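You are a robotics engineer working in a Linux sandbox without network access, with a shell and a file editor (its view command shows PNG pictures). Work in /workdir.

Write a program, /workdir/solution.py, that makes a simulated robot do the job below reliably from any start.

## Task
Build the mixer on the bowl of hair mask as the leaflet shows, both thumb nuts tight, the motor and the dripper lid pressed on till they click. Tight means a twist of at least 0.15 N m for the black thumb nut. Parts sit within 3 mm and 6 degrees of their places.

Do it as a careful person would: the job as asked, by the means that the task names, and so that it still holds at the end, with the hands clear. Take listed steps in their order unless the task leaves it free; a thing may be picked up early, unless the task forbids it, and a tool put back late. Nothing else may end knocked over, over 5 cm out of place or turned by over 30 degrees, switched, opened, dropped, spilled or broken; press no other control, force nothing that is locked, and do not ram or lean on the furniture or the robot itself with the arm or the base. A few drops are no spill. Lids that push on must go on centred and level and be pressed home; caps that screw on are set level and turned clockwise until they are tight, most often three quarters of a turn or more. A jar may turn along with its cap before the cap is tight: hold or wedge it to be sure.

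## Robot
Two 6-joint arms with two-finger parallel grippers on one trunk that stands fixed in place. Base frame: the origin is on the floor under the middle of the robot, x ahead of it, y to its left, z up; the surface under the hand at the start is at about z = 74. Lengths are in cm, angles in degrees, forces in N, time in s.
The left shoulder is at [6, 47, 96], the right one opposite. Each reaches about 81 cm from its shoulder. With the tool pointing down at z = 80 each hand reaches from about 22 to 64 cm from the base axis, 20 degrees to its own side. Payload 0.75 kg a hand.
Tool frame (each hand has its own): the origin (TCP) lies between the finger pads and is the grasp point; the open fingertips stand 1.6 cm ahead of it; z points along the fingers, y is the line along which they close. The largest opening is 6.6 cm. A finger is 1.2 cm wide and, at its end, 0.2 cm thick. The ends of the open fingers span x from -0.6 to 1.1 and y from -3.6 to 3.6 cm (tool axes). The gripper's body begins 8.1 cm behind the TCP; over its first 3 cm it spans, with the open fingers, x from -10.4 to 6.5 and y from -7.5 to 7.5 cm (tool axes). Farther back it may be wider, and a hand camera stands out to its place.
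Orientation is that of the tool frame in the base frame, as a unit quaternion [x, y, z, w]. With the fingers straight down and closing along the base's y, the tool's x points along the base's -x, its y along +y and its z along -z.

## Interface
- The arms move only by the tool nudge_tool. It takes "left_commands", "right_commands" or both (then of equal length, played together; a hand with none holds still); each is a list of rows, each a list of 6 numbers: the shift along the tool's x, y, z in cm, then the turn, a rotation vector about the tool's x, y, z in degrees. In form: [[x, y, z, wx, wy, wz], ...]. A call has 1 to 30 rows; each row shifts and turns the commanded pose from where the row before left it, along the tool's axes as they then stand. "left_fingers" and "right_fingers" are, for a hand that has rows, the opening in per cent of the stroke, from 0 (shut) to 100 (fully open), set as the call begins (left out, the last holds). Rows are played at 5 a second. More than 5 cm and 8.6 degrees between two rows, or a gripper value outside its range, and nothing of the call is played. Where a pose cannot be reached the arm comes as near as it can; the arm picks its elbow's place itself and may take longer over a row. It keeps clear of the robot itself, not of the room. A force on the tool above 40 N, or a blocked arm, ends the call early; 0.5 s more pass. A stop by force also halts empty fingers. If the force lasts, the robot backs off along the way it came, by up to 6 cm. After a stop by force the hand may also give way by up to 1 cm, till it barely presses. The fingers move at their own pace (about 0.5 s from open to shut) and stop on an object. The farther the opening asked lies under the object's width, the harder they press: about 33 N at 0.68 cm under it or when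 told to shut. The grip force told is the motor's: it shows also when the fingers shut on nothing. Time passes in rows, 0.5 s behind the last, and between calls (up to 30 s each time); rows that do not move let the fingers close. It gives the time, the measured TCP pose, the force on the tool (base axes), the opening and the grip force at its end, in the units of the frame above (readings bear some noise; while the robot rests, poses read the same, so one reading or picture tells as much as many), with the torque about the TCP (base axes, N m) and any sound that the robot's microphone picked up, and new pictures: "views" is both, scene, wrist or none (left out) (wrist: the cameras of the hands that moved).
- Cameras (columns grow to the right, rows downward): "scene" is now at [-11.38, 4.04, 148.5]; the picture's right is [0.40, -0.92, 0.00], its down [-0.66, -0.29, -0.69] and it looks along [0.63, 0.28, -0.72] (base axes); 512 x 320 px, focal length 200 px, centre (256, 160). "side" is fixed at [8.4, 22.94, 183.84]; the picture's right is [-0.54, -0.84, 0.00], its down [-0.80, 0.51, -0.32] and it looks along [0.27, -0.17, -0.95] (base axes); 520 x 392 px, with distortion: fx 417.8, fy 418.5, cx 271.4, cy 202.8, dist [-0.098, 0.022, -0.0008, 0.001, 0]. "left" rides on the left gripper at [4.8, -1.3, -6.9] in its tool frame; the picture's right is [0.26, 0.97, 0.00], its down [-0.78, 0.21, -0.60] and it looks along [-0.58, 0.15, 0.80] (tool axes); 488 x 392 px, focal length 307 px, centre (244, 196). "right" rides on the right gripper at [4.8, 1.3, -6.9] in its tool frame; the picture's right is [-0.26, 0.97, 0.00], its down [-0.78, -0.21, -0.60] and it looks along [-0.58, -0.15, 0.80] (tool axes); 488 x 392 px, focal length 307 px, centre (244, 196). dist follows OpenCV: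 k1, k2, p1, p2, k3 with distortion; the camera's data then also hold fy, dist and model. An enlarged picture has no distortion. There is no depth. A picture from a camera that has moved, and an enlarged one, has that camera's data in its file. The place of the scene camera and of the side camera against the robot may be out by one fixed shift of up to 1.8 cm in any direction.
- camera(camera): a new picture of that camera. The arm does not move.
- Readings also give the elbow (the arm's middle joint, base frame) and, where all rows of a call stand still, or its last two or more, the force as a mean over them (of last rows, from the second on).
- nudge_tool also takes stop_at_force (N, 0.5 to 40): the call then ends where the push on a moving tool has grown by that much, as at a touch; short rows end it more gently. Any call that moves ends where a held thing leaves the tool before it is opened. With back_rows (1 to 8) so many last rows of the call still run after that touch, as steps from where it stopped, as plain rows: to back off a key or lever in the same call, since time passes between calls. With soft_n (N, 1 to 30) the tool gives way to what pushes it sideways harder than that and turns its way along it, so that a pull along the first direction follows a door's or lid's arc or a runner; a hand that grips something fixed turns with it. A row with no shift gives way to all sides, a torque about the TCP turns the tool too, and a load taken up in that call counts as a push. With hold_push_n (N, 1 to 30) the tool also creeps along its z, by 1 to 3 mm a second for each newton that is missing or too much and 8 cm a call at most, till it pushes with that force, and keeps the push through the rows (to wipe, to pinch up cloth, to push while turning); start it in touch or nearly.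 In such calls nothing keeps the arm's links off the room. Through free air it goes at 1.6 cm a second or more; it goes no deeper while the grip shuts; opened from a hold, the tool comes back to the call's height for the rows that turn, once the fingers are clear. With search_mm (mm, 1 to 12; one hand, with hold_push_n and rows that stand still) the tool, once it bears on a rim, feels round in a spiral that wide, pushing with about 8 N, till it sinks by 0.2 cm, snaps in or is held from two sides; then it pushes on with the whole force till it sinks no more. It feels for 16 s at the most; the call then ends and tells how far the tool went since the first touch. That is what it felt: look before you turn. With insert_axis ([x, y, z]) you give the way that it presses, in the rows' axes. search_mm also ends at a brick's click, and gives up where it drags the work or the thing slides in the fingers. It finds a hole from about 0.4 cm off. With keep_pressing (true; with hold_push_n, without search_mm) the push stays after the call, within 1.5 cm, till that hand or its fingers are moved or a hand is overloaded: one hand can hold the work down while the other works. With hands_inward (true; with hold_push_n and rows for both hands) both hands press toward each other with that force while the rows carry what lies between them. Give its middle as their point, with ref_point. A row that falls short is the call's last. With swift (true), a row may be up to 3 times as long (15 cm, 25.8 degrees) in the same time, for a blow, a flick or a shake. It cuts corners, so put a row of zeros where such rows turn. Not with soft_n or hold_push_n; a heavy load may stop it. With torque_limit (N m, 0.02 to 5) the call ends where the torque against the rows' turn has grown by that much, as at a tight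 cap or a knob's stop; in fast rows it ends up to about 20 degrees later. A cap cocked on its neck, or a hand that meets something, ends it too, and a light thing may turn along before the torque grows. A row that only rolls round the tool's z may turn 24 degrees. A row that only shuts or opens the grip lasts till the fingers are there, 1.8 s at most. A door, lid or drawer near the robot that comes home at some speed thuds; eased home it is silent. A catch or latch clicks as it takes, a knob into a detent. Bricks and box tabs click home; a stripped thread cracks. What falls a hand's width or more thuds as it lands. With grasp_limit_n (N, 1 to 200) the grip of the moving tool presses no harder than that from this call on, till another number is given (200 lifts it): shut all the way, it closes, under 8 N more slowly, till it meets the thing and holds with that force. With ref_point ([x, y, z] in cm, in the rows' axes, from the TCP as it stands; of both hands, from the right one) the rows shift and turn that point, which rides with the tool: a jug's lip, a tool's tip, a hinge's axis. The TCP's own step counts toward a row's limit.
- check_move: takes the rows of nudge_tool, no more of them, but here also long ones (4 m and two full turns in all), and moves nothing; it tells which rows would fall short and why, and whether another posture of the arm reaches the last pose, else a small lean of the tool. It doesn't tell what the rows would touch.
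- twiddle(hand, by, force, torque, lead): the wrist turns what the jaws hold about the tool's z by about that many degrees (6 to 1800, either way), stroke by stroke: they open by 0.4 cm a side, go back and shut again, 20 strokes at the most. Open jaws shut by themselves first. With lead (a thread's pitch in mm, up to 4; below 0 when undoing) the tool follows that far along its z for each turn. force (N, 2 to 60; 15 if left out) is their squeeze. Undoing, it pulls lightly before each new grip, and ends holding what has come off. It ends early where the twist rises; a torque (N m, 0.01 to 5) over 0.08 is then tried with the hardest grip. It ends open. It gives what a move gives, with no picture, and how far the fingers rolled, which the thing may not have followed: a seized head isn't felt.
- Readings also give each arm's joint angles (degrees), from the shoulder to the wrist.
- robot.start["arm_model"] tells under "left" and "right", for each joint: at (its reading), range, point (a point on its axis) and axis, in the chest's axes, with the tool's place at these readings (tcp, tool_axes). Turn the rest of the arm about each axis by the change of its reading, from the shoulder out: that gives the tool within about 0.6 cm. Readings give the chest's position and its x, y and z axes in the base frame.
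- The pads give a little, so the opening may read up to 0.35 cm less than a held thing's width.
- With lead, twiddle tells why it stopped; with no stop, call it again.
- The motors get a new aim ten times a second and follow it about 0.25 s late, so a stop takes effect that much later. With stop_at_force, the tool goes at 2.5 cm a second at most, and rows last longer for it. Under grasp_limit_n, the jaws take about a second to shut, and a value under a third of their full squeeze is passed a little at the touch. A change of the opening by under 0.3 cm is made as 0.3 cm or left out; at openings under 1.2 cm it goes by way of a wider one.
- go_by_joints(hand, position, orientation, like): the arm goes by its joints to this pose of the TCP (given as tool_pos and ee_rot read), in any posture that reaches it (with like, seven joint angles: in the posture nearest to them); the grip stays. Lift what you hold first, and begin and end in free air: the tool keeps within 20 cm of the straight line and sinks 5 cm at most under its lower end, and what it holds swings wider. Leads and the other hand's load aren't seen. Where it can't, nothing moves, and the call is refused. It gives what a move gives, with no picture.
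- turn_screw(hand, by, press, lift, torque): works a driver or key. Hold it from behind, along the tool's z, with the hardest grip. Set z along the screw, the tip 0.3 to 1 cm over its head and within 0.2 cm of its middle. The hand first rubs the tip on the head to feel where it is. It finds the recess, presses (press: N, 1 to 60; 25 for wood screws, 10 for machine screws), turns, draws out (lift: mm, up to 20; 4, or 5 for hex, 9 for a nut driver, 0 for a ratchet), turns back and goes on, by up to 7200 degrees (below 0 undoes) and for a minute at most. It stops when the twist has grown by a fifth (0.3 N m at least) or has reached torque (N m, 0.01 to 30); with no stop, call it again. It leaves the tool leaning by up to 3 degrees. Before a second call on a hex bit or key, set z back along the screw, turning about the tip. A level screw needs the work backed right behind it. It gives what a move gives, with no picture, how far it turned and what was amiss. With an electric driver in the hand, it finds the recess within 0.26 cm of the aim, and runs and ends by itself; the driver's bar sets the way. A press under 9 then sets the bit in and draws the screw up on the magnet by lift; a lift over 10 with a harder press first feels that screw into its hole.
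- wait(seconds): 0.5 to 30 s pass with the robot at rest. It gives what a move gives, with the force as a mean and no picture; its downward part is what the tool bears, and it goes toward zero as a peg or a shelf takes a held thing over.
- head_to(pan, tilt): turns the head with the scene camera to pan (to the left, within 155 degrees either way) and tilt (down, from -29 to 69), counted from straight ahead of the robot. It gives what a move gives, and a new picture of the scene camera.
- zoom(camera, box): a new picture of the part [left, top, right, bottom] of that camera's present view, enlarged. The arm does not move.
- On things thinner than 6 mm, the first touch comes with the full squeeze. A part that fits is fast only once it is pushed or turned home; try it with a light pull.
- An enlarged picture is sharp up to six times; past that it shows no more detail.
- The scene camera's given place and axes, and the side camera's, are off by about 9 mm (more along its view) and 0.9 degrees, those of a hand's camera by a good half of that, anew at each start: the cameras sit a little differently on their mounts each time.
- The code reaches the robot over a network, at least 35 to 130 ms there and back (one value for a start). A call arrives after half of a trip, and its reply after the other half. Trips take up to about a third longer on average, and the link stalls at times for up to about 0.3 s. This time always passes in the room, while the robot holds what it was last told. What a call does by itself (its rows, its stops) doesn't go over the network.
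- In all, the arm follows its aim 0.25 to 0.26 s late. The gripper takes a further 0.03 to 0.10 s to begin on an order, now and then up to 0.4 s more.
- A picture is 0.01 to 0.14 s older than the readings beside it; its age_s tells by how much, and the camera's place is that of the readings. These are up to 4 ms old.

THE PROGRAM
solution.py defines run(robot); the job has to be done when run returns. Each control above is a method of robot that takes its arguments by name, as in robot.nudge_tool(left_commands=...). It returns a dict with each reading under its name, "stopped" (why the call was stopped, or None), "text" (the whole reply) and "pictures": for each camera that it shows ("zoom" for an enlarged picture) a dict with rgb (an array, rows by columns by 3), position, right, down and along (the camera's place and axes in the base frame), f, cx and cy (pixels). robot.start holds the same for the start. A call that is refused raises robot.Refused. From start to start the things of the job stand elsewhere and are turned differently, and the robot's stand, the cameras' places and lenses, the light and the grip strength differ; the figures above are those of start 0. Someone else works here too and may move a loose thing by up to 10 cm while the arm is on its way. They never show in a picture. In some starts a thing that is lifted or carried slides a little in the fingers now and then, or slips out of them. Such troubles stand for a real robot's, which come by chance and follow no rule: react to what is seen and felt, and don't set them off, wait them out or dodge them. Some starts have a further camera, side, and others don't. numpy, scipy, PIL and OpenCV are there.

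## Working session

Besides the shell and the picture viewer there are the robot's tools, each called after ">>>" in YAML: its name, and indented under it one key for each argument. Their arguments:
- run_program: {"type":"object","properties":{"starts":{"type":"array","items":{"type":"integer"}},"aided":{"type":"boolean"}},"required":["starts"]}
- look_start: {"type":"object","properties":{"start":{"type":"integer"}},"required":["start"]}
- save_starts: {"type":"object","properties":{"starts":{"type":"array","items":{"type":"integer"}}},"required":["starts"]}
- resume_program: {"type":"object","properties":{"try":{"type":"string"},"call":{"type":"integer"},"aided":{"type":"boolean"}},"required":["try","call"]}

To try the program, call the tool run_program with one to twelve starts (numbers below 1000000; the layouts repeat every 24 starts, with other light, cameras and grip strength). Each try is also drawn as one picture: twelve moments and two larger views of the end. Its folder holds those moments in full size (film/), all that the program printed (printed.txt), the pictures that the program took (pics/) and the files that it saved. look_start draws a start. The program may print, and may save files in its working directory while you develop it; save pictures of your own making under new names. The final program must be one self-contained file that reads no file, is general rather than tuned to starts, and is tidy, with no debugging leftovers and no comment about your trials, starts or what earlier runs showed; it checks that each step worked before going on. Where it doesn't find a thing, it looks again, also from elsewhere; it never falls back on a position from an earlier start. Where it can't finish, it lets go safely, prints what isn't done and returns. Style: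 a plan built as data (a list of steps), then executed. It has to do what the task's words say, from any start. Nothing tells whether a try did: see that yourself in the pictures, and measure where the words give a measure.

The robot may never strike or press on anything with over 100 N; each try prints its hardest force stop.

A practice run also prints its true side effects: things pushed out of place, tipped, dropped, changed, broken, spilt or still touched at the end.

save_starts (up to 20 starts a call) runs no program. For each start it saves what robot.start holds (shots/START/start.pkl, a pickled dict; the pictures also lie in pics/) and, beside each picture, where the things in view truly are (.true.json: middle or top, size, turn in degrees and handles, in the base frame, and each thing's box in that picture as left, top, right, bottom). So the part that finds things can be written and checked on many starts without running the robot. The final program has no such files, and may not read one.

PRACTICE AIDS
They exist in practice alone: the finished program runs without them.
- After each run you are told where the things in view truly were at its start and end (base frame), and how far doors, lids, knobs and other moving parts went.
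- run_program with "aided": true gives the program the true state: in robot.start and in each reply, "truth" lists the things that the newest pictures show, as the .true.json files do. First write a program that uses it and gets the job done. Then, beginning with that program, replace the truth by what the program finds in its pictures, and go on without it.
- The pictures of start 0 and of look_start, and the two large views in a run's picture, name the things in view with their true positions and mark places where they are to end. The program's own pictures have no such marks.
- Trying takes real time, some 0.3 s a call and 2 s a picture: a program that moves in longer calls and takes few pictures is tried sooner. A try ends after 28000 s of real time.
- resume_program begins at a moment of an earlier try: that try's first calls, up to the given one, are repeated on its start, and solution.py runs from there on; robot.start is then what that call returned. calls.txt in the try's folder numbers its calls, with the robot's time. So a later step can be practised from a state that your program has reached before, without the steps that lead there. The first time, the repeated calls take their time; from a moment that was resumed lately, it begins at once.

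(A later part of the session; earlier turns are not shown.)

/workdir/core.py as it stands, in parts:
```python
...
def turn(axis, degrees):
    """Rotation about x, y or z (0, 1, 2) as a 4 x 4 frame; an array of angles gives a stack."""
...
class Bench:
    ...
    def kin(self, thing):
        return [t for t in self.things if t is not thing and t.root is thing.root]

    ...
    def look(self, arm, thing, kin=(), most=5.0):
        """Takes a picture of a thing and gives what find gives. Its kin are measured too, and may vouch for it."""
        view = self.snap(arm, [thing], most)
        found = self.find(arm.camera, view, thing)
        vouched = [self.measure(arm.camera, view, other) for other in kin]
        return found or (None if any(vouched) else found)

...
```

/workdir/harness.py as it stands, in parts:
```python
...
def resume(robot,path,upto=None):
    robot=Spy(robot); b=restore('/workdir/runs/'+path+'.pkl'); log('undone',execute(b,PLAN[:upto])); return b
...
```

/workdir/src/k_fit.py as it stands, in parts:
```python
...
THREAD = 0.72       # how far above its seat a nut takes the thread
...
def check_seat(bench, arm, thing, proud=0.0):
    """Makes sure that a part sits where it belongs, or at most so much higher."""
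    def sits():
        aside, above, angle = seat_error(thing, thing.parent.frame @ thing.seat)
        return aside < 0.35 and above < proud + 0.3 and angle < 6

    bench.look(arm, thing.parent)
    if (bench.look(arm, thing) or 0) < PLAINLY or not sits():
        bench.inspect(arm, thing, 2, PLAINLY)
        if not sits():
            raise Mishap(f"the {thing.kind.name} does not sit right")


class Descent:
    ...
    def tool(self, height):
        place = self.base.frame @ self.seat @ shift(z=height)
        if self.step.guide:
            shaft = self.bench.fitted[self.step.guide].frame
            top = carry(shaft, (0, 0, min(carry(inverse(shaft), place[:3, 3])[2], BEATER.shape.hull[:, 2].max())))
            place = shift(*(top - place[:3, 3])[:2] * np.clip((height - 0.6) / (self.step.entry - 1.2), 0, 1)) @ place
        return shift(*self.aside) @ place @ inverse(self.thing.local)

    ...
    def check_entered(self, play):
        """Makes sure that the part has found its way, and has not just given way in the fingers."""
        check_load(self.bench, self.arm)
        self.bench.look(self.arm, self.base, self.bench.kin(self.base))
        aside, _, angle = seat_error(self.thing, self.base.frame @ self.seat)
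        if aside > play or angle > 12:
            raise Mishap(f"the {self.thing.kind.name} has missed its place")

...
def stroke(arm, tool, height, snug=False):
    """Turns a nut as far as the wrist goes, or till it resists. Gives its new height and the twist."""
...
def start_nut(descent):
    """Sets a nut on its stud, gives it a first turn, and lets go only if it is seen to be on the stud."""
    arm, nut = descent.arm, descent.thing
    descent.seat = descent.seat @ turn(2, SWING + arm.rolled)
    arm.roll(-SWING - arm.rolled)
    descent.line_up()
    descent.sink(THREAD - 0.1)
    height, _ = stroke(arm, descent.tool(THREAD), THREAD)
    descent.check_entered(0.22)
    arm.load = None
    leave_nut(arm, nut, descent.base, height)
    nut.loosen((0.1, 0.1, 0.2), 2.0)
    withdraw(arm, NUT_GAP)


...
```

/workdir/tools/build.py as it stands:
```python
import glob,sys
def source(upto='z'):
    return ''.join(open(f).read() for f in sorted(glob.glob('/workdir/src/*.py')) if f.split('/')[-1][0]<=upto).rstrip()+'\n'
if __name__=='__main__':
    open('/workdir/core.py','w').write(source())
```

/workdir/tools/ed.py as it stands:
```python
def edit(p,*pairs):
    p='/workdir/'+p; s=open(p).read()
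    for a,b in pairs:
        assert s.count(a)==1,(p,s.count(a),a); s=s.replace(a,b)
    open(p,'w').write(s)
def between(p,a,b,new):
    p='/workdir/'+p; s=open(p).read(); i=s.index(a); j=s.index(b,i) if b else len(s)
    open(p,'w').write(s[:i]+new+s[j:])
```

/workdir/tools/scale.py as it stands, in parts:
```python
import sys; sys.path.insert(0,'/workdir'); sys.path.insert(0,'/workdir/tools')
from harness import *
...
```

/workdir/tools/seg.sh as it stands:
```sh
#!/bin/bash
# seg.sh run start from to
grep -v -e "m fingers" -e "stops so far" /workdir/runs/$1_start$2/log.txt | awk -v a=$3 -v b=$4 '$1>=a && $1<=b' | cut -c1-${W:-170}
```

>>> resume_program:
  try: "046_start72"
  call: 433
  aided: true

```text
start 72: the program crashed; ended at 774 s after 0 calls; force stops 0; side effects: none; picture: runs/047_start72/film.png
truly, at the start (base frame, cm): mixer bowl middle [46.6, 18.9, 78.4], turned -99.0 degrees; wire beater middle [34.2, 56.9, 80.0], turned -25.0 degrees; grey bush middle [27.9, 43.2, 74.9], turned -39.0 degrees; orange gear middle [33.9, -25.6, 75.4], turned 122.0 degrees; wire beater middle [35.0, 37.4, 80.0], turned -135.0 degrees; grey bush middle [41.6, 59.8, 75.5], turned -95.0 degrees; orange gear middle [57.8, -23.9, 75.6], turned 105.0 degrees; bowl lid middle [50.5, 39.6, 77.5], turned 78.0 degrees; blue gear middle [37.4, -6.7, 76.1], turned 91.0 degrees; gear cover middle [45.4, -6.2, 77.2], turned -92.0 degrees; oil dripper middle [57.8, 2.2, 77.1], turned 139.0 degrees; red drip pin middle [57.3, -18.1, 78.7], turned -92.0 degrees; black thumb nut middle [55.7, -14.8, 75.8], turned -109.0 degrees; black thumb nut middle [37.0, -1.3, 75.8], turned -4.0 degrees; cordless motor middle [47.2, -23.2, 77.0], turned 74.0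 degrees; dripper lid middle [60.6, -12.2, 75.5], turned -97.0 degrees
truly, at the end (base frame, cm): mixer bowl middle [46.6, 18.9, 78.4], turned -98.0 degrees; wire beater middle [47.0, 21.1, 80.5], turned -59.0 degrees; grey bush middle [46.3, 16.8, 83.5], turned -137.0 degrees; orange gear middle [47.1, 21.1, 85.0], turned -42.0 degrees; wire beater middle [46.3, 16.8, 80.5], turned -154.0 degrees; grey bush middle [47.1, 21.1, 83.5], turned -167.0 degrees; orange gear middle [46.4, 16.9, 85.0], turned -127.0 degrees; bowl lid middle [46.7, 19.0, 84.7], turned -99.0 degrees; blue gear middle [50.1, 17.1, 85.5], turned 93.0 degrees; gear cover middle [48.3, 18.8, 85.8], turned -100.0 degrees; oil dripper middle [57.8, 2.2, 77.1], turned 139.0 degrees; red drip pin middle [57.3, -18.1, 78.7], turned -92.0 degrees; black thumb nut middle [55.7, -14.8, 75.8], turned -109.0 degrees; black thumb nut middle [37.0, -1.3, 75.8], turned -4.0 degrees; cordless motor middle [48.0, -21.6, 77.0], turned 64.0 degrees; dripper lid middle [60.6, -12.2, 75.5], turned -97.0 degrees
Traceback (most recent call last):
  File "solution.py", line 1, in <module>
    from harness import *
ModuleNotFoundError: No module named 'harness'
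```

```bash
cd /workdir && cat dev_wrapper.py; cat > tools/res.sh <<'E'
#!/bin/bash
# res.sh checkpoint [upto]
cat > /workdir/solution.py <<F
import sys; sys.path.insert(0,'/workdir')
from harness import *
def run(robot): resume(robot,'$1',${2:-None})
F
E
chmod +x tools/res.sh; tools/res.sh 046_start72/ck/cover
```

```text
import sys; sys.path.insert(0,'/workdir')
from harness import *
def run(robot): core.run(Spy(robot))
```

>>> resume_program:
  try: "046_start72"
  call: 433
  aided: true

```text
start 72: the program ran to its end; ended at 1090 s after 195 calls; force stops 2, the hardest at 46 N; side effects: none; picture: runs/048_start72/film.png
truly, at the start (base frame, cm): mixer bowl middle [46.6, 18.9, 78.4], turned -99.0 degrees; wire beater middle [34.2, 56.9, 80.0], turned -25.0 degrees; grey bush middle [27.9, 43.2, 74.9], turned -39.0 degrees; orange gear middle [33.9, -25.6, 75.4], turned 122.0 degrees; wire beater middle [35.0, 37.4, 80.0], turned -135.0 degrees; grey bush middle [41.6, 59.8, 75.5], turned -95.0 degrees; orange gear middle [57.8, -23.9, 75.6], turned 105.0 degrees; bowl lid middle [50.5, 39.6, 77.5], turned 78.0 degrees; blue gear middle [37.4, -6.7, 76.1], turned 91.0 degrees; gear cover middle [45.4, -6.2, 77.2], turned -92.0 degrees; oil dripper middle [57.8, 2.2, 77.1], turned 139.0 degrees; red drip pin middle [57.3, -18.1, 78.7], turned -92.0 degrees; black thumb nut middle [55.7, -14.8, 75.8], turned -109.0 degrees; black thumb nut middle [37.0, -1.3, 75.8], turned -4.0 degrees; cordless motor middle [47.2, -23.2, 77.0], turned 74.0 degrees; dripper lid middle [60.6, -12.2, 75.5], turned -97.0 degrees
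truly, at the end (base frame, cm): mixer bowl middle [47.2, 19.1, 78.4], turned -94.0 degrees; wire beater middle [47.3, 21.3, 80.5], turned -55.0 degrees; wire beater middle [47.1, 16.9, 80.5], turned -151.0 degrees; bowl lid middle [40.7, 5.9, 76.7], turned -108.0 degrees; blue gear middle [43.8, 3.6, 77.5], turned 92.0 degrees; gear cover middle [42.3, 5.4, 77.8], turned -109.0 degrees; oil dripper middle [57.8, 2.2, 77.1], turned 139.0 degrees; red drip pin middle [57.9, -20.7, 78.7], turned -85.0 degrees; black thumb nut middle [35.7, -1.8, 75.1], turned 85.0 degrees; black thumb nut middle [39.3, 0.6, 80.1], turned -87.0 degrees; cordless motor middle [49.3, -25.0, 77.0], turned 70.0 degrees; dripper lid middle [60.6, -14.4, 75.5], turned -90.0 degrees; parts board middle [44.6, 50.5, 75.4], turned -91.0 degrees
thumb nut 1: the thumb nut has missed its place
thumb nut 1: the lid is not where it was thought to be
thumb nut 1: the left hand is held up
thumb nut 1: the right hand is held up
thumb nut 1: the fingers did not get the thumb nut
thumb nut 1: the fingers did not get the thumb nut
thumb nut 1: the thumb nut lies otherwise than it seemed
thumb nut 1: the thumb nut is not where it was thought to be
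```

```bash
cd /workdir && W=200 bash tools/seg.sh 048 72 441 520 | awk '{ if ($2=="m" && c[$1]++>1) next; print }' | head -90
```

```text
 441   m r thumb nut score 0.71 seen 215 step [ 0.   -0.   -0.02 -0.21  0.15 -0.03] chi 0 true [ 0.14 -0.48 -0.01] tilt 0.3/0
 441   m r thumb nut score 0.68 seen 207 step [-0.   -0.02 -0.03  0.03 -0.11 -2.46] chi 1 true [ 0.14 -0.49 -0.02] tilt 0.2/0
 441 IDENT thumb nut [37.14 -1.79 75.78] tilt 0 true [ 0.14 -0.49 -0.02] 0
 441 PICK left thumb nut pitch 0 w 2.18 at [37.14 -1.79 75.78]
 441  travel right [ -5. -15. 100.   0.  85.  90.] short -0.3
 442  travel left [58. 57. 47. -1. 77. -2.] short -0.4
 444   m l thumb nut score 0.61 seen 215 step [-0.06 -0.04  0.16  0.26  0.18  4.57] chi 3 true [ 0.12 -0.54  0.01] tilt 0.2/0
 446   settle [-0.04  0.01 -0.16 -0.11  0.06  0.12]
 448   fingers left 0 -> 2.09 32.9
 450   m l thumb nut score 0.57 seen 232 step [ 0.01  0.03  0.1   0.51 -0.3   0.  ] chi 1 true [ 0.14 -0.58  0.1 ] tilt 0.9/0
 450  travel left [40. 37. 62. -1. 82. -0.] short -0.2
 452 FIT left thumb nut 1 pitch 1
 453   settle [ 0.1   0.01  0.03 -0.13 -0.19 -0.21]
 454   m l thumb nut score 0.59 seen 232 step [ 0.01 -0.02  0.03 -0.06 -0.15 -0.01] chi 0 true [ 0.2  -0.52  0.04] tilt 0.8/1
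 455   m l lid score 0.49 seen 132 step [ 0.02 -0.    0.04 -0.11  0.2   0.01] chi 1 true [ 0.19 -0.55  0.08] tilt 0.2/0
 455   m l cover score 0.50 seen 221 step [ 0.01  0.01 -0.03 -0.17  0.01  0.03] chi 1 true [ 0.24 -0.57 -0.02] tilt 1.2/1
 458   settle [ 0.02 -0.01  0.06 -0.02  0.05  0.04]
 459   nut off [0.1  0.79 0.06]
 459   nut off [0.1  0.79 0.06]
 459   nut off [0.1  0.79 0.06]
 459   sink to 0.62 at 0.79 aside [0. 0.] off [-0.06 -0.07 -0.   -0.01  0.05 -0.03] F [3.0, -2.0, 8.3] gap 2.06
 460   press 7 F [0.7, -0.1, 13.0] at [-0.05 -0.01  0.01 -0.07 -0.04  0.07]
 461   roll 312 at 156 T 0.06 F 15 ('l lid', [46.6, 19.0, 84.7], -102.0, 0) ('b nut', [45.9, 13.5, 88.1], -152.0, 0)
 462   m l thumb nut score 0.52 seen 231 step [ 0.05 -0.03  0.04 -1.09  0.08 -0.02] chi 3 true [ 0.23 -0.54  0.11] tilt 0.8/0
 463   m l lid score 0.46 seen 33 step [ 0.   -0.02  0.1  -0.21 -0.42  0.87] chi 10 true [ 0.27 -0.52  0.08] tilt 0.4/0
 463   m FAIL l cover score 0.22 seen 86 step [ 0.12 -0.04  0.08 -0.34  0.44 -2.4 ] chi 46 true [ 0.22 -0.42 -0.02] tilt 1.1/1
 463   nut off [0.27 0.57 0.39]
 463   nut off [0.27 0.57 0.39]
 463   nut off [0.27 0.57 0.39]
 464 MISHAP thumb nut 1: the thumb nut has missed its place
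 465   fingers left 0 -> 2.06 32.4
 466 STEP thumb nut 1
 466  travel left [ 40.  37.  61.   0.  82. -30.] short -0.2
 468 FIT left thumb nut 1 pitch 1
 472   settle [-0.16 -0.09 -0.12 -0.15  0.03 -0.36]
 473   m FAIL l thumb nut score 0.19 seen 213 step [ 0.02 -0.1   0.19  4.38  0.96 -0.8 ] chi 27 true [ 0.3  -0.64 -0.08] tilt 0.5/25
 473   m l thumb nut score 0.41 seen 188 step [-0.13  0.14  0.13 22.   11.8   1.49] chi 38 true [ 0.16 -0.48 -0.06] tilt 24.5/25
 474   m FAIL l lid score 0.05 seen 120 step [ 0.05 -0.1  -0.04 -0.12 -0.19  0.07] chi 7 true [ 0.47  8.28 -0.32] tilt 0.4/25
 474   m FAIL l lid score 0.13 seen 83 step [ 0.95  0.02 -0.17 -0.37 -0.55 -6.24] chi 23 true [ 0.47  8.28 -0.32] tilt 0.4/25
 474 MISHAP thumb nut 1: the lid is not where it was thought to be
 475   fingers left 0 -> 2.06 31.6
 475  travel left [-20. -15. 100.   0.  85.  90.] short -0.1
 476   moved mixer bowl [46.6, 18.9, 78.4] -98.0 -> [47.2, 19.0, 78.4] -94.0
 489   m FAIL h cover score 0.23 seen 391 step [ 12.76 -10.54   0.54   0.22  -0.43 -73.42] chi 25 true [ 13.22 -34.92 -18.42] tilt 1.1/21
 489   m FAIL h cover score 0.15 seen 373 step [ -5.12  -3.38   0.91   1.06  -0.35 -66.87] chi 8 true [ 13.22 -34.92 -18.42] tilt 1.1/21
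 489 FOLLOW BOWL False [46.86 18.4  78.45] -98
 489   spot motor [ 48.25 -22.15  77.  ] tilt 89 true [ 0.25 -0.55  0.  ] 90 [0.63 0.63 0.34]
 489   spot dripper [58.16  1.61 77.11] tilt 0 true [ 0.36 -0.59  0.01] 0 [0.65 0.64 0.37]
 489   spot dripper lid [ 60.96 -12.75  75.57] tilt 0 true [ 0.36 -0.55  0.07] 0 [0.57 0.57 0.49]
 489   spot thumb nut [ 56.   -15.36  75.8 ] tilt 0 true [ 0.3  -0.56  0.  ] 0 [0.6  0.6  0.39]
 489 STEP thumb nut 1
 489 STAGE left [36.  7. 74.]
 489  travel left [ 58.  57.  53. -13.  91. -25.] short -0.4
 492   m l thumb nut score 0.38 seen 195 step [-0.01 -0.03  0.4   1.04  0.17  0.78] chi 16 true [ 0.19 -0.5  -0.19] tilt 0.7/0
 492   m l thumb nut score 0.37 seen 195 step [ 0.01 -0.03  0.38  1.32 -0.66 -0.72] chi 2 true [ 0.18 -0.47  0.01] tilt 1.5/0
 493   moved bowl lid [31.9, 11.4, 76.7] -53.0 -> [32.4, 11.1, 76.7] -54.0
 493   moved blue gear [35.7, 12.7, 77.5] 149.0 -> [36.1, 12.4, 77.5] 148.0
 493   moved gear cover [33.3, 12.4, 77.8] -53.0 -> [33.8, 12.1, 77.9] -54.0
 493    ! nudge_tool stopped in row 6 (left hand): the force on the tool passed its limit at 46 N (the readings are from after the stop); the commanded pose is now the measured one []
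 494   moved bowl lid [32.4, 11.1, 76.7] -54.0 -> [32.7, 10.9, 77.0] -53.0
 494   moved blue gear [36.1, 12.4, 77.5] 148.0 -> [36.4, 12.2, 77.8] 149.0
 494   moved gear cover [33.8, 12.1, 77.9] -54.0 -> [34.1, 11.9, 78.1] -53.0
 494 MISHAP thumb nut 1: the left hand is held up
 495   fingers left 0 -> 1.91 32.1
 495 PUT AWAY left
 495 PUT DOWN left
 496   m FAIL l thumb nut score 0.11 seen 177 step [-0.07  0.05  0.49 -3.84 -1.39 -0.16] chi 33 true [ 0.26 -0.62 -0.96] tilt 2.5/1
 496   m l thumb nut score 0.33 seen 196 step [-0.09  0.09  1.02  0.55  2.18  0.01] chi 11 true [ 0.18 -0.55 -0.03] tilt 1.3/1
 497   moved bowl lid [32.7, 10.9, 77.0] -53.0 -> [32.5, 11.0, 76.7] -53.0
 497   moved blue gear [36.4, 12.2, 77.8] 149.0 -> [36.3, 12.3, 77.5] 149.0
 497  travel left [ 66.  53.  59. -23.  71. -72.] short -0.1
 498   moved bowl lid [32.5, 11.0, 76.7] -53.0 -> [38.2, 5.7, 76.8] -112.0
 498   moved blue gear [36.3, 12.3, 77.5] 149.0 -> [41.3, 3.2, 77.7] 90.0
 498   moved gear cover [34.1, 11.9, 78.1] -53.0 -> [39.8, 5.0, 78.0] -112.0
 498   moved red drip pin [57.3, -18.1, 78.7] -92.0 -> [57.7, -19.8, 78.7] -87.0
 498   moved cordless motor [48.0, -21.6, 77.0] 64.0 -> [48.9, -23.9, 77.0] 69.0
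 498   moved dripper lid [60.6, -12.2, 75.5] -97.0 -> [60.5, -13.5, 75.5] -92.0
 499   m l thumb nut score 0.37 seen 198 step [-0.01  0.02  0.09  1.16 -1.22  0.61] chi 3 true [ 0.13 -0.53 -0.02] tilt 1.0/1
 499   m l thumb nut score 0.37 seen 196 step [-0.01  0.02  0.08  1.54 -0.82  0.09] chi 0 true [ 0.12 -0.52  0.  ] tilt 1.5/1
 500   moved bowl lid [38.2, 5.7, 76.8] -112.0 -> [38.7, 5.2, 76.7] -114.0
 500   moved blue gear [41.3, 3.2, 77.7] 90.0 -> [41.7, 2.5, 77.5] 88.0
 500   moved gear cover [39.8, 5.0, 78.0] -112.0 -> [40.3, 4.4, 77.9] -114.0
 500   moved red drip pin [57.7, -19.8, 78.7] -87.0 -> [57.8, -20.2, 78.7] -86.0
 500   moved cordless motor [48.9, -23.9, 77.0] 69.0 -> [49.1, -24.4, 77.0] 69.0
 500   moved dripper lid [60.5, -13.5, 75.5] -92.0 -> [60.6, -13.9, 75.5] -91.0
 500    ! nudge_tool stopped in row 11 (left hand): the force on the tool passed its limit at 40 N (the readings are from after the stop); the commanded pose is now the measured one []
 501   fingers left 3.2 -> 3.19 0.1
 503  travel left [-20. -15. 100.   0.  85. -73.] short -0.0
 517   m FAIL h cover score 0.06 seen 378 step [-0.56 -0.64  0.59 -0.03  0.66  7.89] chi 2 true [ 8.32 13.78  7.98] tilt 1.1/1
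 517   m FAIL h cover score 0.14 seen 375 step [ -5.31  -3.47   1.05   0.    -1.57 -65.74] chi 9 true [ 8.32 13.78  7.98] tilt 1.1/1
```

```bash
cd /workdir && cat runs/04[1-6]_start*/log.txt | grep MISHAP | sed -E 's/^ *[0-9]+ MISHAP //; s/ [12]:/:/; s/ [12] / /' | sort | uniq -c | sort -rn | awk '$1>=1' | head -70 | cut -c1-120
```

```text
     33 thumb nut: no way to get at the thumb nut
     23 drip pin: the drip pin is not where it was thought to be
     22 The mixer is built.
     18 beater: the beater is not where it was thought to be
      8 thumb nut: the lid is not where it was thought to be
      8 dripper: no way to get at the dripper
      8 bush: the bush is not where it was thought to be
      8 bush: the bush does not go on
      7 thumb nut: the thumb nut is not where it was thought to be
      7 drip pin: the right hand is held up
      7 drip pin: the drip pin does not go on
      6 drip pin: the dripper lid is not where it was thought to be
      5 drip pin: the fingers did not get the drip pin
      5 bush: the fingers did not get the bush
      5 blue gear: the blue gear is not to be found
      5 Not done: drip pin, lid still square
      4 thumb nut tight: the thumb nut is not where it was thought to be
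      4 dripper: the dripper can't be made out in the hand
      4 beater: the beater is not to be found
      4 Not done: thumb nut 2, thumb nut tight, thumb nut 1 still tight, lid square on the bowl, motor, motor clicked, d
      3 thumb nut tight: the thumb nut does not get tight
      3 orange gear: the orange gear is not where it was thought to be
      3 blue gear: the blue gear is not where it was thought to be
      3 blue gear: the blue gear can't be made out in the hand
      3 beater: no free way for the left arm
      2 thumb nut: the thumb nut does not get to its place
      2 dripper: the dripper is not where it was thought to be
      2 drip pin: the drip pin is not to be found
      2 drip pin: the drip pin is not over its place
      2 drip pin: the drip pin can't be made out in the hand
      2 drip pin: no way to get at the drip pin
      2 cover: the cover is not where it was thought to be
      1 thumb nut: the fingers did not get the thumb nut
      1 thumb nut tight: the thumb nut does not sit right
      1 thumb nut tight: the left hand is held up
      1 thumb nut still tight: the thumb nut is not where it was thought to be
      1 survey of the bench: the beater is not to be found
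      1 orange gear: the orange gear was stopped on its way down
      1 orange gear: the left arm was stopped on its way
      1 motor: the right hand is held up
      1 motor: the right arm was stopped on its way
      1 motor: the left hand is held up
      1 motor: the fingers did not get the motor
      1 motor: no free way for the right arm
      1 lid: the lid does not go on
      1 hook test: the drip pin is not where it was thought to be
      1 dripper: the fingers did not get the dripper
      1 dripper: the dripper is not to be found
      1 dripper: the dripper does not go on
      1 dripper: no free way for the right arm
      1 drip pin: the right arm was stopped on its way
      1 drip pin: the left hand is held up
      1 drip pin: the drip pin lies otherwise than it seemed
      1 drip pin: the drip pin has missed its place
      1 drip pin: the drip pin does not sit right
      1 drip pin: the drip pin does not get to its place
      1 bowl within reach, with the beaters out of its way: no way to get at the bowl
      1 beater: the fingers did not get the beater
      1 beater: the beater does not go on
      1 beater: the beater can't be made out in the hand
      1 Not done: thumb nut 1, thumb nut tight, thumb nut 2, thumb nut 2 tight, thumb nut 1 still tight, lid square on t
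      1 Not done: dripper, dripper lid, dripper lid clicked, drip pin, lid still square
      1 Not done: dripper, drip pin, lid still square
      1 Not done: bush 2, orange gear 1, orange gear 2, blue gear, cover, thumb nut 1, thumb nut tight, thumb nut 2, thu
      1 Not done: blue gear, cover, thumb nut 1, thumb nut tight, thumb nut 2, thumb nut 2 tight, thumb nut 1 still tigh
```

```bash
cd /workdir && for d in runs/04[1-6]_start*; do grep -B3 -e "nut has missed" -e "not sit right" $d/log.txt | grep -v "^--" | uniq | sed "s|^|${d#runs/} |" | cut -c1-175 | tail -8; done; grep -h "nut off" runs/046_start*/log.txt | uniq | awk '{gsub(/[\[\]]/,""); if ($5>0.4 && $5<0.72 && $4>0.08) print $4}' | sort -n | tr '\n' ' '
```

```text
042_start49 1008  travel right [  65.   50.   39.  -22.   49. -138.] short -0.3
042_start49 1011   m r cover score 0.65 seen 26 step [ 0.04 -0.02  0.03  0.01  0.07 -0.07] chi 1 true [ 0.28 -0.02 -0.02] tilt 0.2/0
042_start49 1011   m FAIL r dripper lid score 0.02 seen 240 step [ 0.06  0.2  -0.35 -0.3   0.04 -0.07] chi 5 true [-6.02 12.08 12.72] tilt 0.4/90
042_start49 1011 MISHAP drip pin: the drip pin does not sit right
046_start66  712   m l thumb nut score 0.57 seen 224 step [-0.09 -0.09 -0.11 -0.26  0.11  0.13] chi 6 true [-0.13  0.68  0.17] tilt 0.2/0
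046_start66  712   m l lid score 0.57 seen 59 step [ 0.01  0.09 -0.07 -0.48  0.16  0.36] chi 5 true [-0.17  0.66  0.07] tilt 1.0/0
046_start66  712   m FAIL l cover score 0.59 seen 172 step [ 0.03  0.09  0.04  0.32 -0.22 -3.76] chi 112 true [-0.24  0.6   0.05] tilt 0.5/0
046_start66  712 MISHAP thumb nut 2 tight: the thumb nut does not sit right
0.09 0.09 0.09 0.09 0.11 0.11 0.13 0.13 0.13 0.14 0.14 0.15 0.17 0.17 
```

```bash
cd /workdir && cat > /tmp/e3.py <<'E'
import sys; sys.path.insert(0,'/workdir/tools')
from ed import *
edit('src/k_fit.py',
('''    """Sets a nut on its stud, gives it a first turn, and lets go only if it is seen to be on the stud."""''','''    """Sets a nut on its stud and gives it a first turn. From then on it must not be lifted: the lid would come along."""'''),
("""    height, _ = stroke(arm, descent.tool(THREAD), THREAD)
    descent.check_entered(0.22)
    arm.load = None
""","""    descent.check_entered(0.25)
    arm.load = None
    height, _ = stroke(arm, descent.tool(THREAD), THREAD)
"""),
("return aside < 0.35 and","return aside < 0.5 and"),
("    bench.look(arm, thing.parent)\n    if (bench","    bench.look(arm, thing.parent, [other for other in bench.kin(thing.parent) if other is not thing])\n    if (bench"),
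)
E
python3 /tmp/e3.py && python3 tools/build.py; sed -n '/^def start_nut/,/^def tighten_nut/p' src/k_fit.py
```

```text
def start_nut(descent):
    """Sets a nut on its stud and gives it a first turn. From then on it must not be lifted: the lid would come along."""
    arm, nut = descent.arm, descent.thing
    descent.seat = descent.seat @ turn(2, SWING + arm.rolled)
    arm.roll(-SWING - arm.rolled)
    descent.line_up()
    descent.sink(THREAD - 0.1)
    descent.check_entered(0.25)
    arm.load = None
    height, _ = stroke(arm, descent.tool(THREAD), THREAD)
    leave_nut(arm, nut, descent.base, height)
    nut.loosen((0.1, 0.1, 0.2), 2.0)
    withdraw(arm, NUT_GAP)


def tighten_nut(bench, step):
```

>>> resume_program:
  try: "046_start72"
  call: 433
  aided: true

```text
start 72: the program ran to its end; ended at 1591 s after 472 calls; force stops 0; side effects: none; picture: runs/049_start72/film.png
truly, at the start (base frame, cm): mixer bowl middle [46.6, 18.9, 78.4], turned -99.0 degrees; wire beater middle [34.2, 56.9, 80.0], turned -25.0 degrees; grey bush middle [27.9, 43.2, 74.9], turned -39.0 degrees; orange gear middle [33.9, -25.6, 75.4], turned 122.0 degrees; wire beater middle [35.0, 37.4, 80.0], turned -135.0 degrees; grey bush middle [41.6, 59.8, 75.5], turned -95.0 degrees; orange gear middle [57.8, -23.9, 75.6], turned 105.0 degrees; bowl lid middle [50.5, 39.6, 77.5], turned 78.0 degrees; blue gear middle [37.4, -6.7, 76.1], turned 91.0 degrees; gear cover middle [45.4, -6.2, 77.2], turned -92.0 degrees; oil dripper middle [57.8, 2.2, 77.1], turned 139.0 degrees; red drip pin middle [57.3, -18.1, 78.7], turned -92.0 degrees; black thumb nut middle [55.7, -14.8, 75.8], turned -109.0 degrees; black thumb nut middle [37.0, -1.3, 75.8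], turned -4.0 degrees; cordless motor middle [47.2, -23.2, 77.0], turned 74.0 degrees; dripper lid middle [60.6, -12.2, 75.5], turned -97.0 degrees
truly, at the end (base frame, cm): mixer bowl middle [46.7, 19.0, 78.4], turned -99.0 degrees; wire beater middle [47.1, 21.1, 80.5], turned -62.0 degrees; wire beater middle [46.4, 16.8, 80.5], turned -151.0 degrees; bowl lid middle [46.9, 19.0, 84.7], turned -101.0 degrees; blue gear middle [50.3, 17.1, 85.5], turned 84.0 degrees; gear cover middle [48.5, 18.8, 85.8], turned -100.0 degrees; oil dripper middle [41.4, 20.0, 85.2], turned 163.0 degrees; red drip pin middle [41.5, 20.0, 87.4], turned -98.0 degrees; black thumb nut middle [48.3, 24.3, 87.6], turned 142.0 degrees; black thumb nut middle [46.3, 13.5, 87.6], turned 140.0 degrees; cordless motor middle [50.3, 17.2, 91.5], turned 105.0 degrees; dripper lid middle [41.4, 20.0, 88.6], turned -172.0 degrees; parts board middle [44.6, 50.5, 75.4], turned -91.0 degrees; parts board middle [46.5, -11.7, 77.3], turned -92.0 degrees; leaflet middle [76.8, 19.3, 87.3], turned -84.0 degrees
```

```bash
cd /workdir && awk '/FIT left thumb nut 1/{f=1} /CHECKPOINT lid square/{f=0} f' runs/049_start72/log.txt | grep -e roll -e tighten -e fingers -e CHECK -e ASKEW -e MISHAP -e "m FAIL" -e moved -e "m l beater" -e SEAT -e NOFIT | grep -v "m fingers" | cut -c1-150 | sed "s/('l lid', //; s/('b nut', /N/g" | head -120
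```

```text
 468   roll 312 at 156 T 0.03 F 7 [46.6, 19.1, 84.7], -101.0, 0) N[46.0, 13.6, 88.1], -156.0, 0)
 471   fingers left 3.4 -> 3.42 0.0
 474 SEAT thumb nut [0.02 0.6  0.23]
 474 CHECKPOINT thumb nut 1 call 474 real 86 cpu 5 robot 840.3
 480   fingers left 0 -> 2.09 32.0
 482   roll 312 at 155 T 0.06 F 11 [46.6, 19.1, 84.7], -101.0, 0) N[46.0, 13.6, 88.0], -107.0, 0)
 489   fingers left 0 -> 2.06 32.0
 491   roll 312 at 156 T 0.03 F 11 [46.7, 19.0, 84.7], -102.0, 0) N[45.9, 13.5, 88.0], -60.0, 0)
 497   fingers left 0 -> 2.06 31.9
 499   roll 312 at 155 T 0.06 F 11 [46.7, 19.0, 84.7], -102.0, 0) N[45.9, 13.5, 87.9], -10.0, 0)
 506   fingers left 0 -> 2.09 31.6
 508   roll 312 at 155 T 0.02 F 12 [46.7, 19.0, 84.7], -102.0, 0) N[45.9, 13.6, 87.8], 38.0, 0)
 514   fingers left 0 -> 2.03 32.1
 517   roll 312 at 156 T 0.04 F 9 [46.6, 19.1, 84.7], -102.0, 0) N[45.9, 13.6, 87.7], 86.0, 0)
 524   fingers left 0 -> 2.09 32.6
 527   roll 312 at 152 T -0.11 F 1 [46.6, 19.1, 84.7], -101.0, 0) N[45.9, 13.6, 87.6], 149.0, 0)
 528    tighten at 153 T 0.08 F 0 [46.7, 19.1, 84.7], -103.0, 0)
 529    tighten at 156 T 0.21 F 4 [46.8, 19.0, 84.7], -105.0, 0)
 530    tighten at 159 T 0.25 F 7 [46.8, 19.0, 84.7], -105.0, 0)
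 531    tighten at 161 T 0.32 F 9 [46.9, 19.0, 84.7], -105.0, 0)
 532    tighten at 164 T 0.24 F 7 [46.9, 19.0, 84.7], -105.0, 0)
 534   fingers left 3.4 -> 3.42 0.0
 536   m FAIL l cover score 0.27 seen 147 step [ 0.05 -0.05  0.1  -0.72  0.15 -0.94] chi 11 true [ 0.21 -0.34  0.  ] tilt 0.9/0
 537 SEAT thumb nut [0.02 0.18 0.59]
 537 CHECKPOINT thumb nut 1 tight call 537 real 423 cpu 8 robot 960.4
 546   m FAIL r thumb nut score 0.16 seen 187 step [ 0.05 -0.06  0.48 -0.99  1.33  4.45] chi 3 true [ 0.18 -0.71  0.22] tilt 168.7/0
 546   m FAIL r thumb nut score 0.22 seen 249 step [-0.07  0.1   0.67  0.01 -0.03 -0.03] chi 2 true [ 0.23 -0.68  0.08] tilt 88.7/0
 546   m FAIL r thumb nut score 0.20 seen 253 step [-0.53  0.74  0.73  1.12  2.8  17.11] chi 10 true [ 0.6  -1.32  0.24] tilt 100.0/0
 546   m FAIL r thumb nut score 0.17 seen 177 step [ 0.06 -0.08  0.45 -1.2   1.64  5.46] chi 2 true [ 0.17 -0.69  0.23] tilt 168.6/0
 554   fingers right 0 -> 2.03 32.1
 562   fingers right 3.2 -> 3.25 0.0
 568   m FAIL r thumb nut score 0.23 seen 251 step [-0.31 -0.32  0.97  0.83  0.7  -1.78] chi 4 true [ 0.48 -0.13  0.12] tilt 92.2/0
 568   m FAIL r thumb nut score 0.24 seen 254 step [ -0.22  -0.02   1.36   2.01   5.2  -11.52] chi 8 true [ 0.07 -0.79  0.11] tilt 91.8/0
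 568   m FAIL r thumb nut score 0.26 seen 341 step [ -0.01   0.57  -0.51  -0.46  -3.73 -22.48] chi 7 true [ 0.07 -0.79  0.11] tilt 91.8/0
 568   m FAIL r thumb nut score 0.22 seen 250 step [ 0.2   0.33 -0.17  4.09  3.87 10.3 ] chi 3 true [ 0.3 -0.7  0.2] tilt 97.5/0
 568   m FAIL r thumb nut score 0.23 seen 330 step [ 0.35 -1.12  0.31 -8.53 14.71 13.67] chi 17 true [-0.38  0.37  0.09] tilt 87.9/0
 568   m FAIL r thumb nut score 0.19 seen 254 step [  0.51  -0.94  -0.4   -3.53   5.94 -18.79] chi 9 true [-0.38  0.37  0.09] tilt 87.9/0
 575   fingers left 0 -> 2.09 32.2
 590   roll 312 at 156 T 0.02 F 9 [46.7, 19.1, 84.7], -106.0, 0) N[48.6, 24.2, 88.1], -158.0, 0) N[45.6, 13.7, 87.6], 167.
 593   fingers left 3.4 -> 3.39 0.0
 596 SEAT thumb nut [0.04 0.58 0.1 ]
 596 CHECKPOINT thumb nut 2 call 596 real 544 cpu 21 robot 1054.3
 602   fingers left 0 -> 2.03 32.1
 604   roll 312 at 155 T 0.07 F 14 [46.7, 19.1, 84.7], -106.0, 0) N[48.5, 24.3, 88.0], -110.0, 0) N[45.5, 13.7, 87.6], 167
 610   fingers left 0 -> 2.09 32.2
 612   roll 312 at 156 T 0.07 F 12 [46.6, 19.1, 84.7], -105.0, 0) N[48.4, 24.3, 88.0], -61.0, 0) N[45.5, 13.7, 87.6], 167.
 618   fingers left 0 -> 2.06 32.1
 620   roll 312 at 155 T 0.08 F 12 [46.6, 19.1, 84.7], -105.0, 0) N[48.4, 24.4, 87.9], -14.0, 0) N[45.6, 13.7, 87.6], 168.
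 627   fingers left 0 -> 2.06 32.0
 629   roll 312 at 155 T 0.07 F 13 [46.6, 19.1, 84.7], -105.0, 0) N[48.4, 24.4, 87.8], 37.0, 0) N[45.6, 13.7, 87.6], 168.0
 635   fingers left 0 -> 2.09 31.7
 638   roll 312 at 156 T 0.05 F 8 [46.6, 19.2, 84.7], -104.0, 0) N[48.3, 24.4, 87.7], 86.0, 0) N[45.7, 13.7, 87.6], 169.0,
 644   fingers left 0 -> 2.06 32.0
 647   roll 312 at 137 T -0.14 F 2 [46.6, 19.2, 84.7], -103.0, 0) N[48.3, 24.5, 87.6], 150.0, 0) N[45.8, 13.7, 87.6], 169.
 648    tighten at 137 T 0.22 F 3 [46.6, 19.2, 84.7], -104.0, 0)
 649    tighten at 140 T 0.22 F 2 [46.5, 19.2, 84.7], -105.0, 0)
 650    tighten at 143 T 0.21 F 5 [46.5, 19.1, 84.7], -106.0, 0)
 651    tighten at 146 T 0.29 F 8 [46.5, 19.1, 84.7], -108.0, 0)
 652    tighten at 149 T 0.32 F 8 [46.5, 19.1, 84.7], -108.0, 0)
 653    tighten at 152 T 0.33 F 11 [46.5, 19.1, 84.7], -108.0, 0)
 654    tighten at 154 T 0.37 F 8 [46.5, 19.1, 84.7], -109.0, 0)
 656   fingers left 3.4 -> 3.36 0.1
 659 SEAT thumb nut [0.   0.06 0.21]
 659 CHECKPOINT thumb nut 2 tight call 659 real 943 cpu 27 robot 1179.9
 668   fingers left 0 -> 2.06 31.7
 670    tighten at -154 T 0.06 F 8 [46.6, 19.0, 84.7], -108.0, 0)
 671    tighten at -150 T 0.06 F 10 [46.6, 19.0, 84.7], -108.0, 0)
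 672    tighten at -148 T 0.08 F 10 [46.6, 19.0, 84.7], -108.0, 0)
 673    tighten at -145 T 0.06 F 13 [46.6, 19.0, 84.7], -108.0, 0)
 674    tighten at -142 T 0.11 F 12 [46.6, 19.0, 84.7], -108.0, 0)
 675    tighten at -139 T 0.14 F 13 [46.6, 19.0, 84.7], -108.0, 0)
 676    tighten at -136 T 0.18 F 10 [46.6, 19.0, 84.7], -108.0, 0)
 677    tighten at -133 T 0.19 F 11 [46.6, 19.0, 84.7], -108.0, 0)
 678    tighten at -131 T 0.20 F 9 [46.6, 19.0, 84.7], -109.0, 0)
 679    tighten at -128 T 0.25 F 14 [46.7, 19.0, 84.7], -109.0, 0)
 680    tighten at -125 T 0.28 F 10 [46.7, 19.0, 84.7], -109.0, 0)
 681    tighten at -122 T 0.24 F 10 [46.7, 19.0, 84.7], -110.0, 0)
 682    tighten at -119 T 0.30 F 10 [46.7, 19.0, 84.7], -110.0, 0)
 683    tighten at -116 T 0.25 F 11 [46.7, 19.0, 84.7], -110.0, 0)
 684    tighten at -113 T 0.21 F 9 [46.7, 19.0, 84.7], -110.0, 0)
 687   fingers left 3.4 -> 3.39 0.1
 690 SEAT thumb nut [0.01 0.09 0.62]
 690 CHECKPOINT thumb nut 1 still tight call 690 real 1101 cpu 28 robot 1232.9
 695   m l beater score 0.39 seen 109 step [ 0.23 -0.38 -0.12 -1.1  -2.8  -3.01] chi 9 true [ 0.25 -0.49  0.03] tilt 2.3/3
 695   m l beater score 0.38 seen 61 step [ 0.29 -0.49 -0.21 -0.19 -1.57  7.84] chi 9 true [ 0.09 -0.49  0.05] tilt 3.4/2
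 695 ASKEW -9.7 bowl -99.8 lid -109.4 [('mixer bowl', -99.0), ('bowl lid', -110.0)]
 701   fingers left 0 -> 5.08 31.8
 704   fingers left 6.2 -> 6.18 0.1
 710   m l beater score 0.35 seen 118 step [-0.08 -0.16 -0.01  0.05 -0.07 -0.63] chi 1 true [ 0.17 -0.59  0.03] tilt 1.4/2
 710   m l beater score 0.46 seen 57 step [ 0.08 -0.78 -0.3  -0.7   1.22 -1.49] chi 13 true [ 0.26 -0.43  0.05] tilt 2.4/1
 710 ASKEW -1.5 bowl -99.1 lid -100.6 [('mixer bowl', -99.0), ('bowl lid', -101.0)]
```

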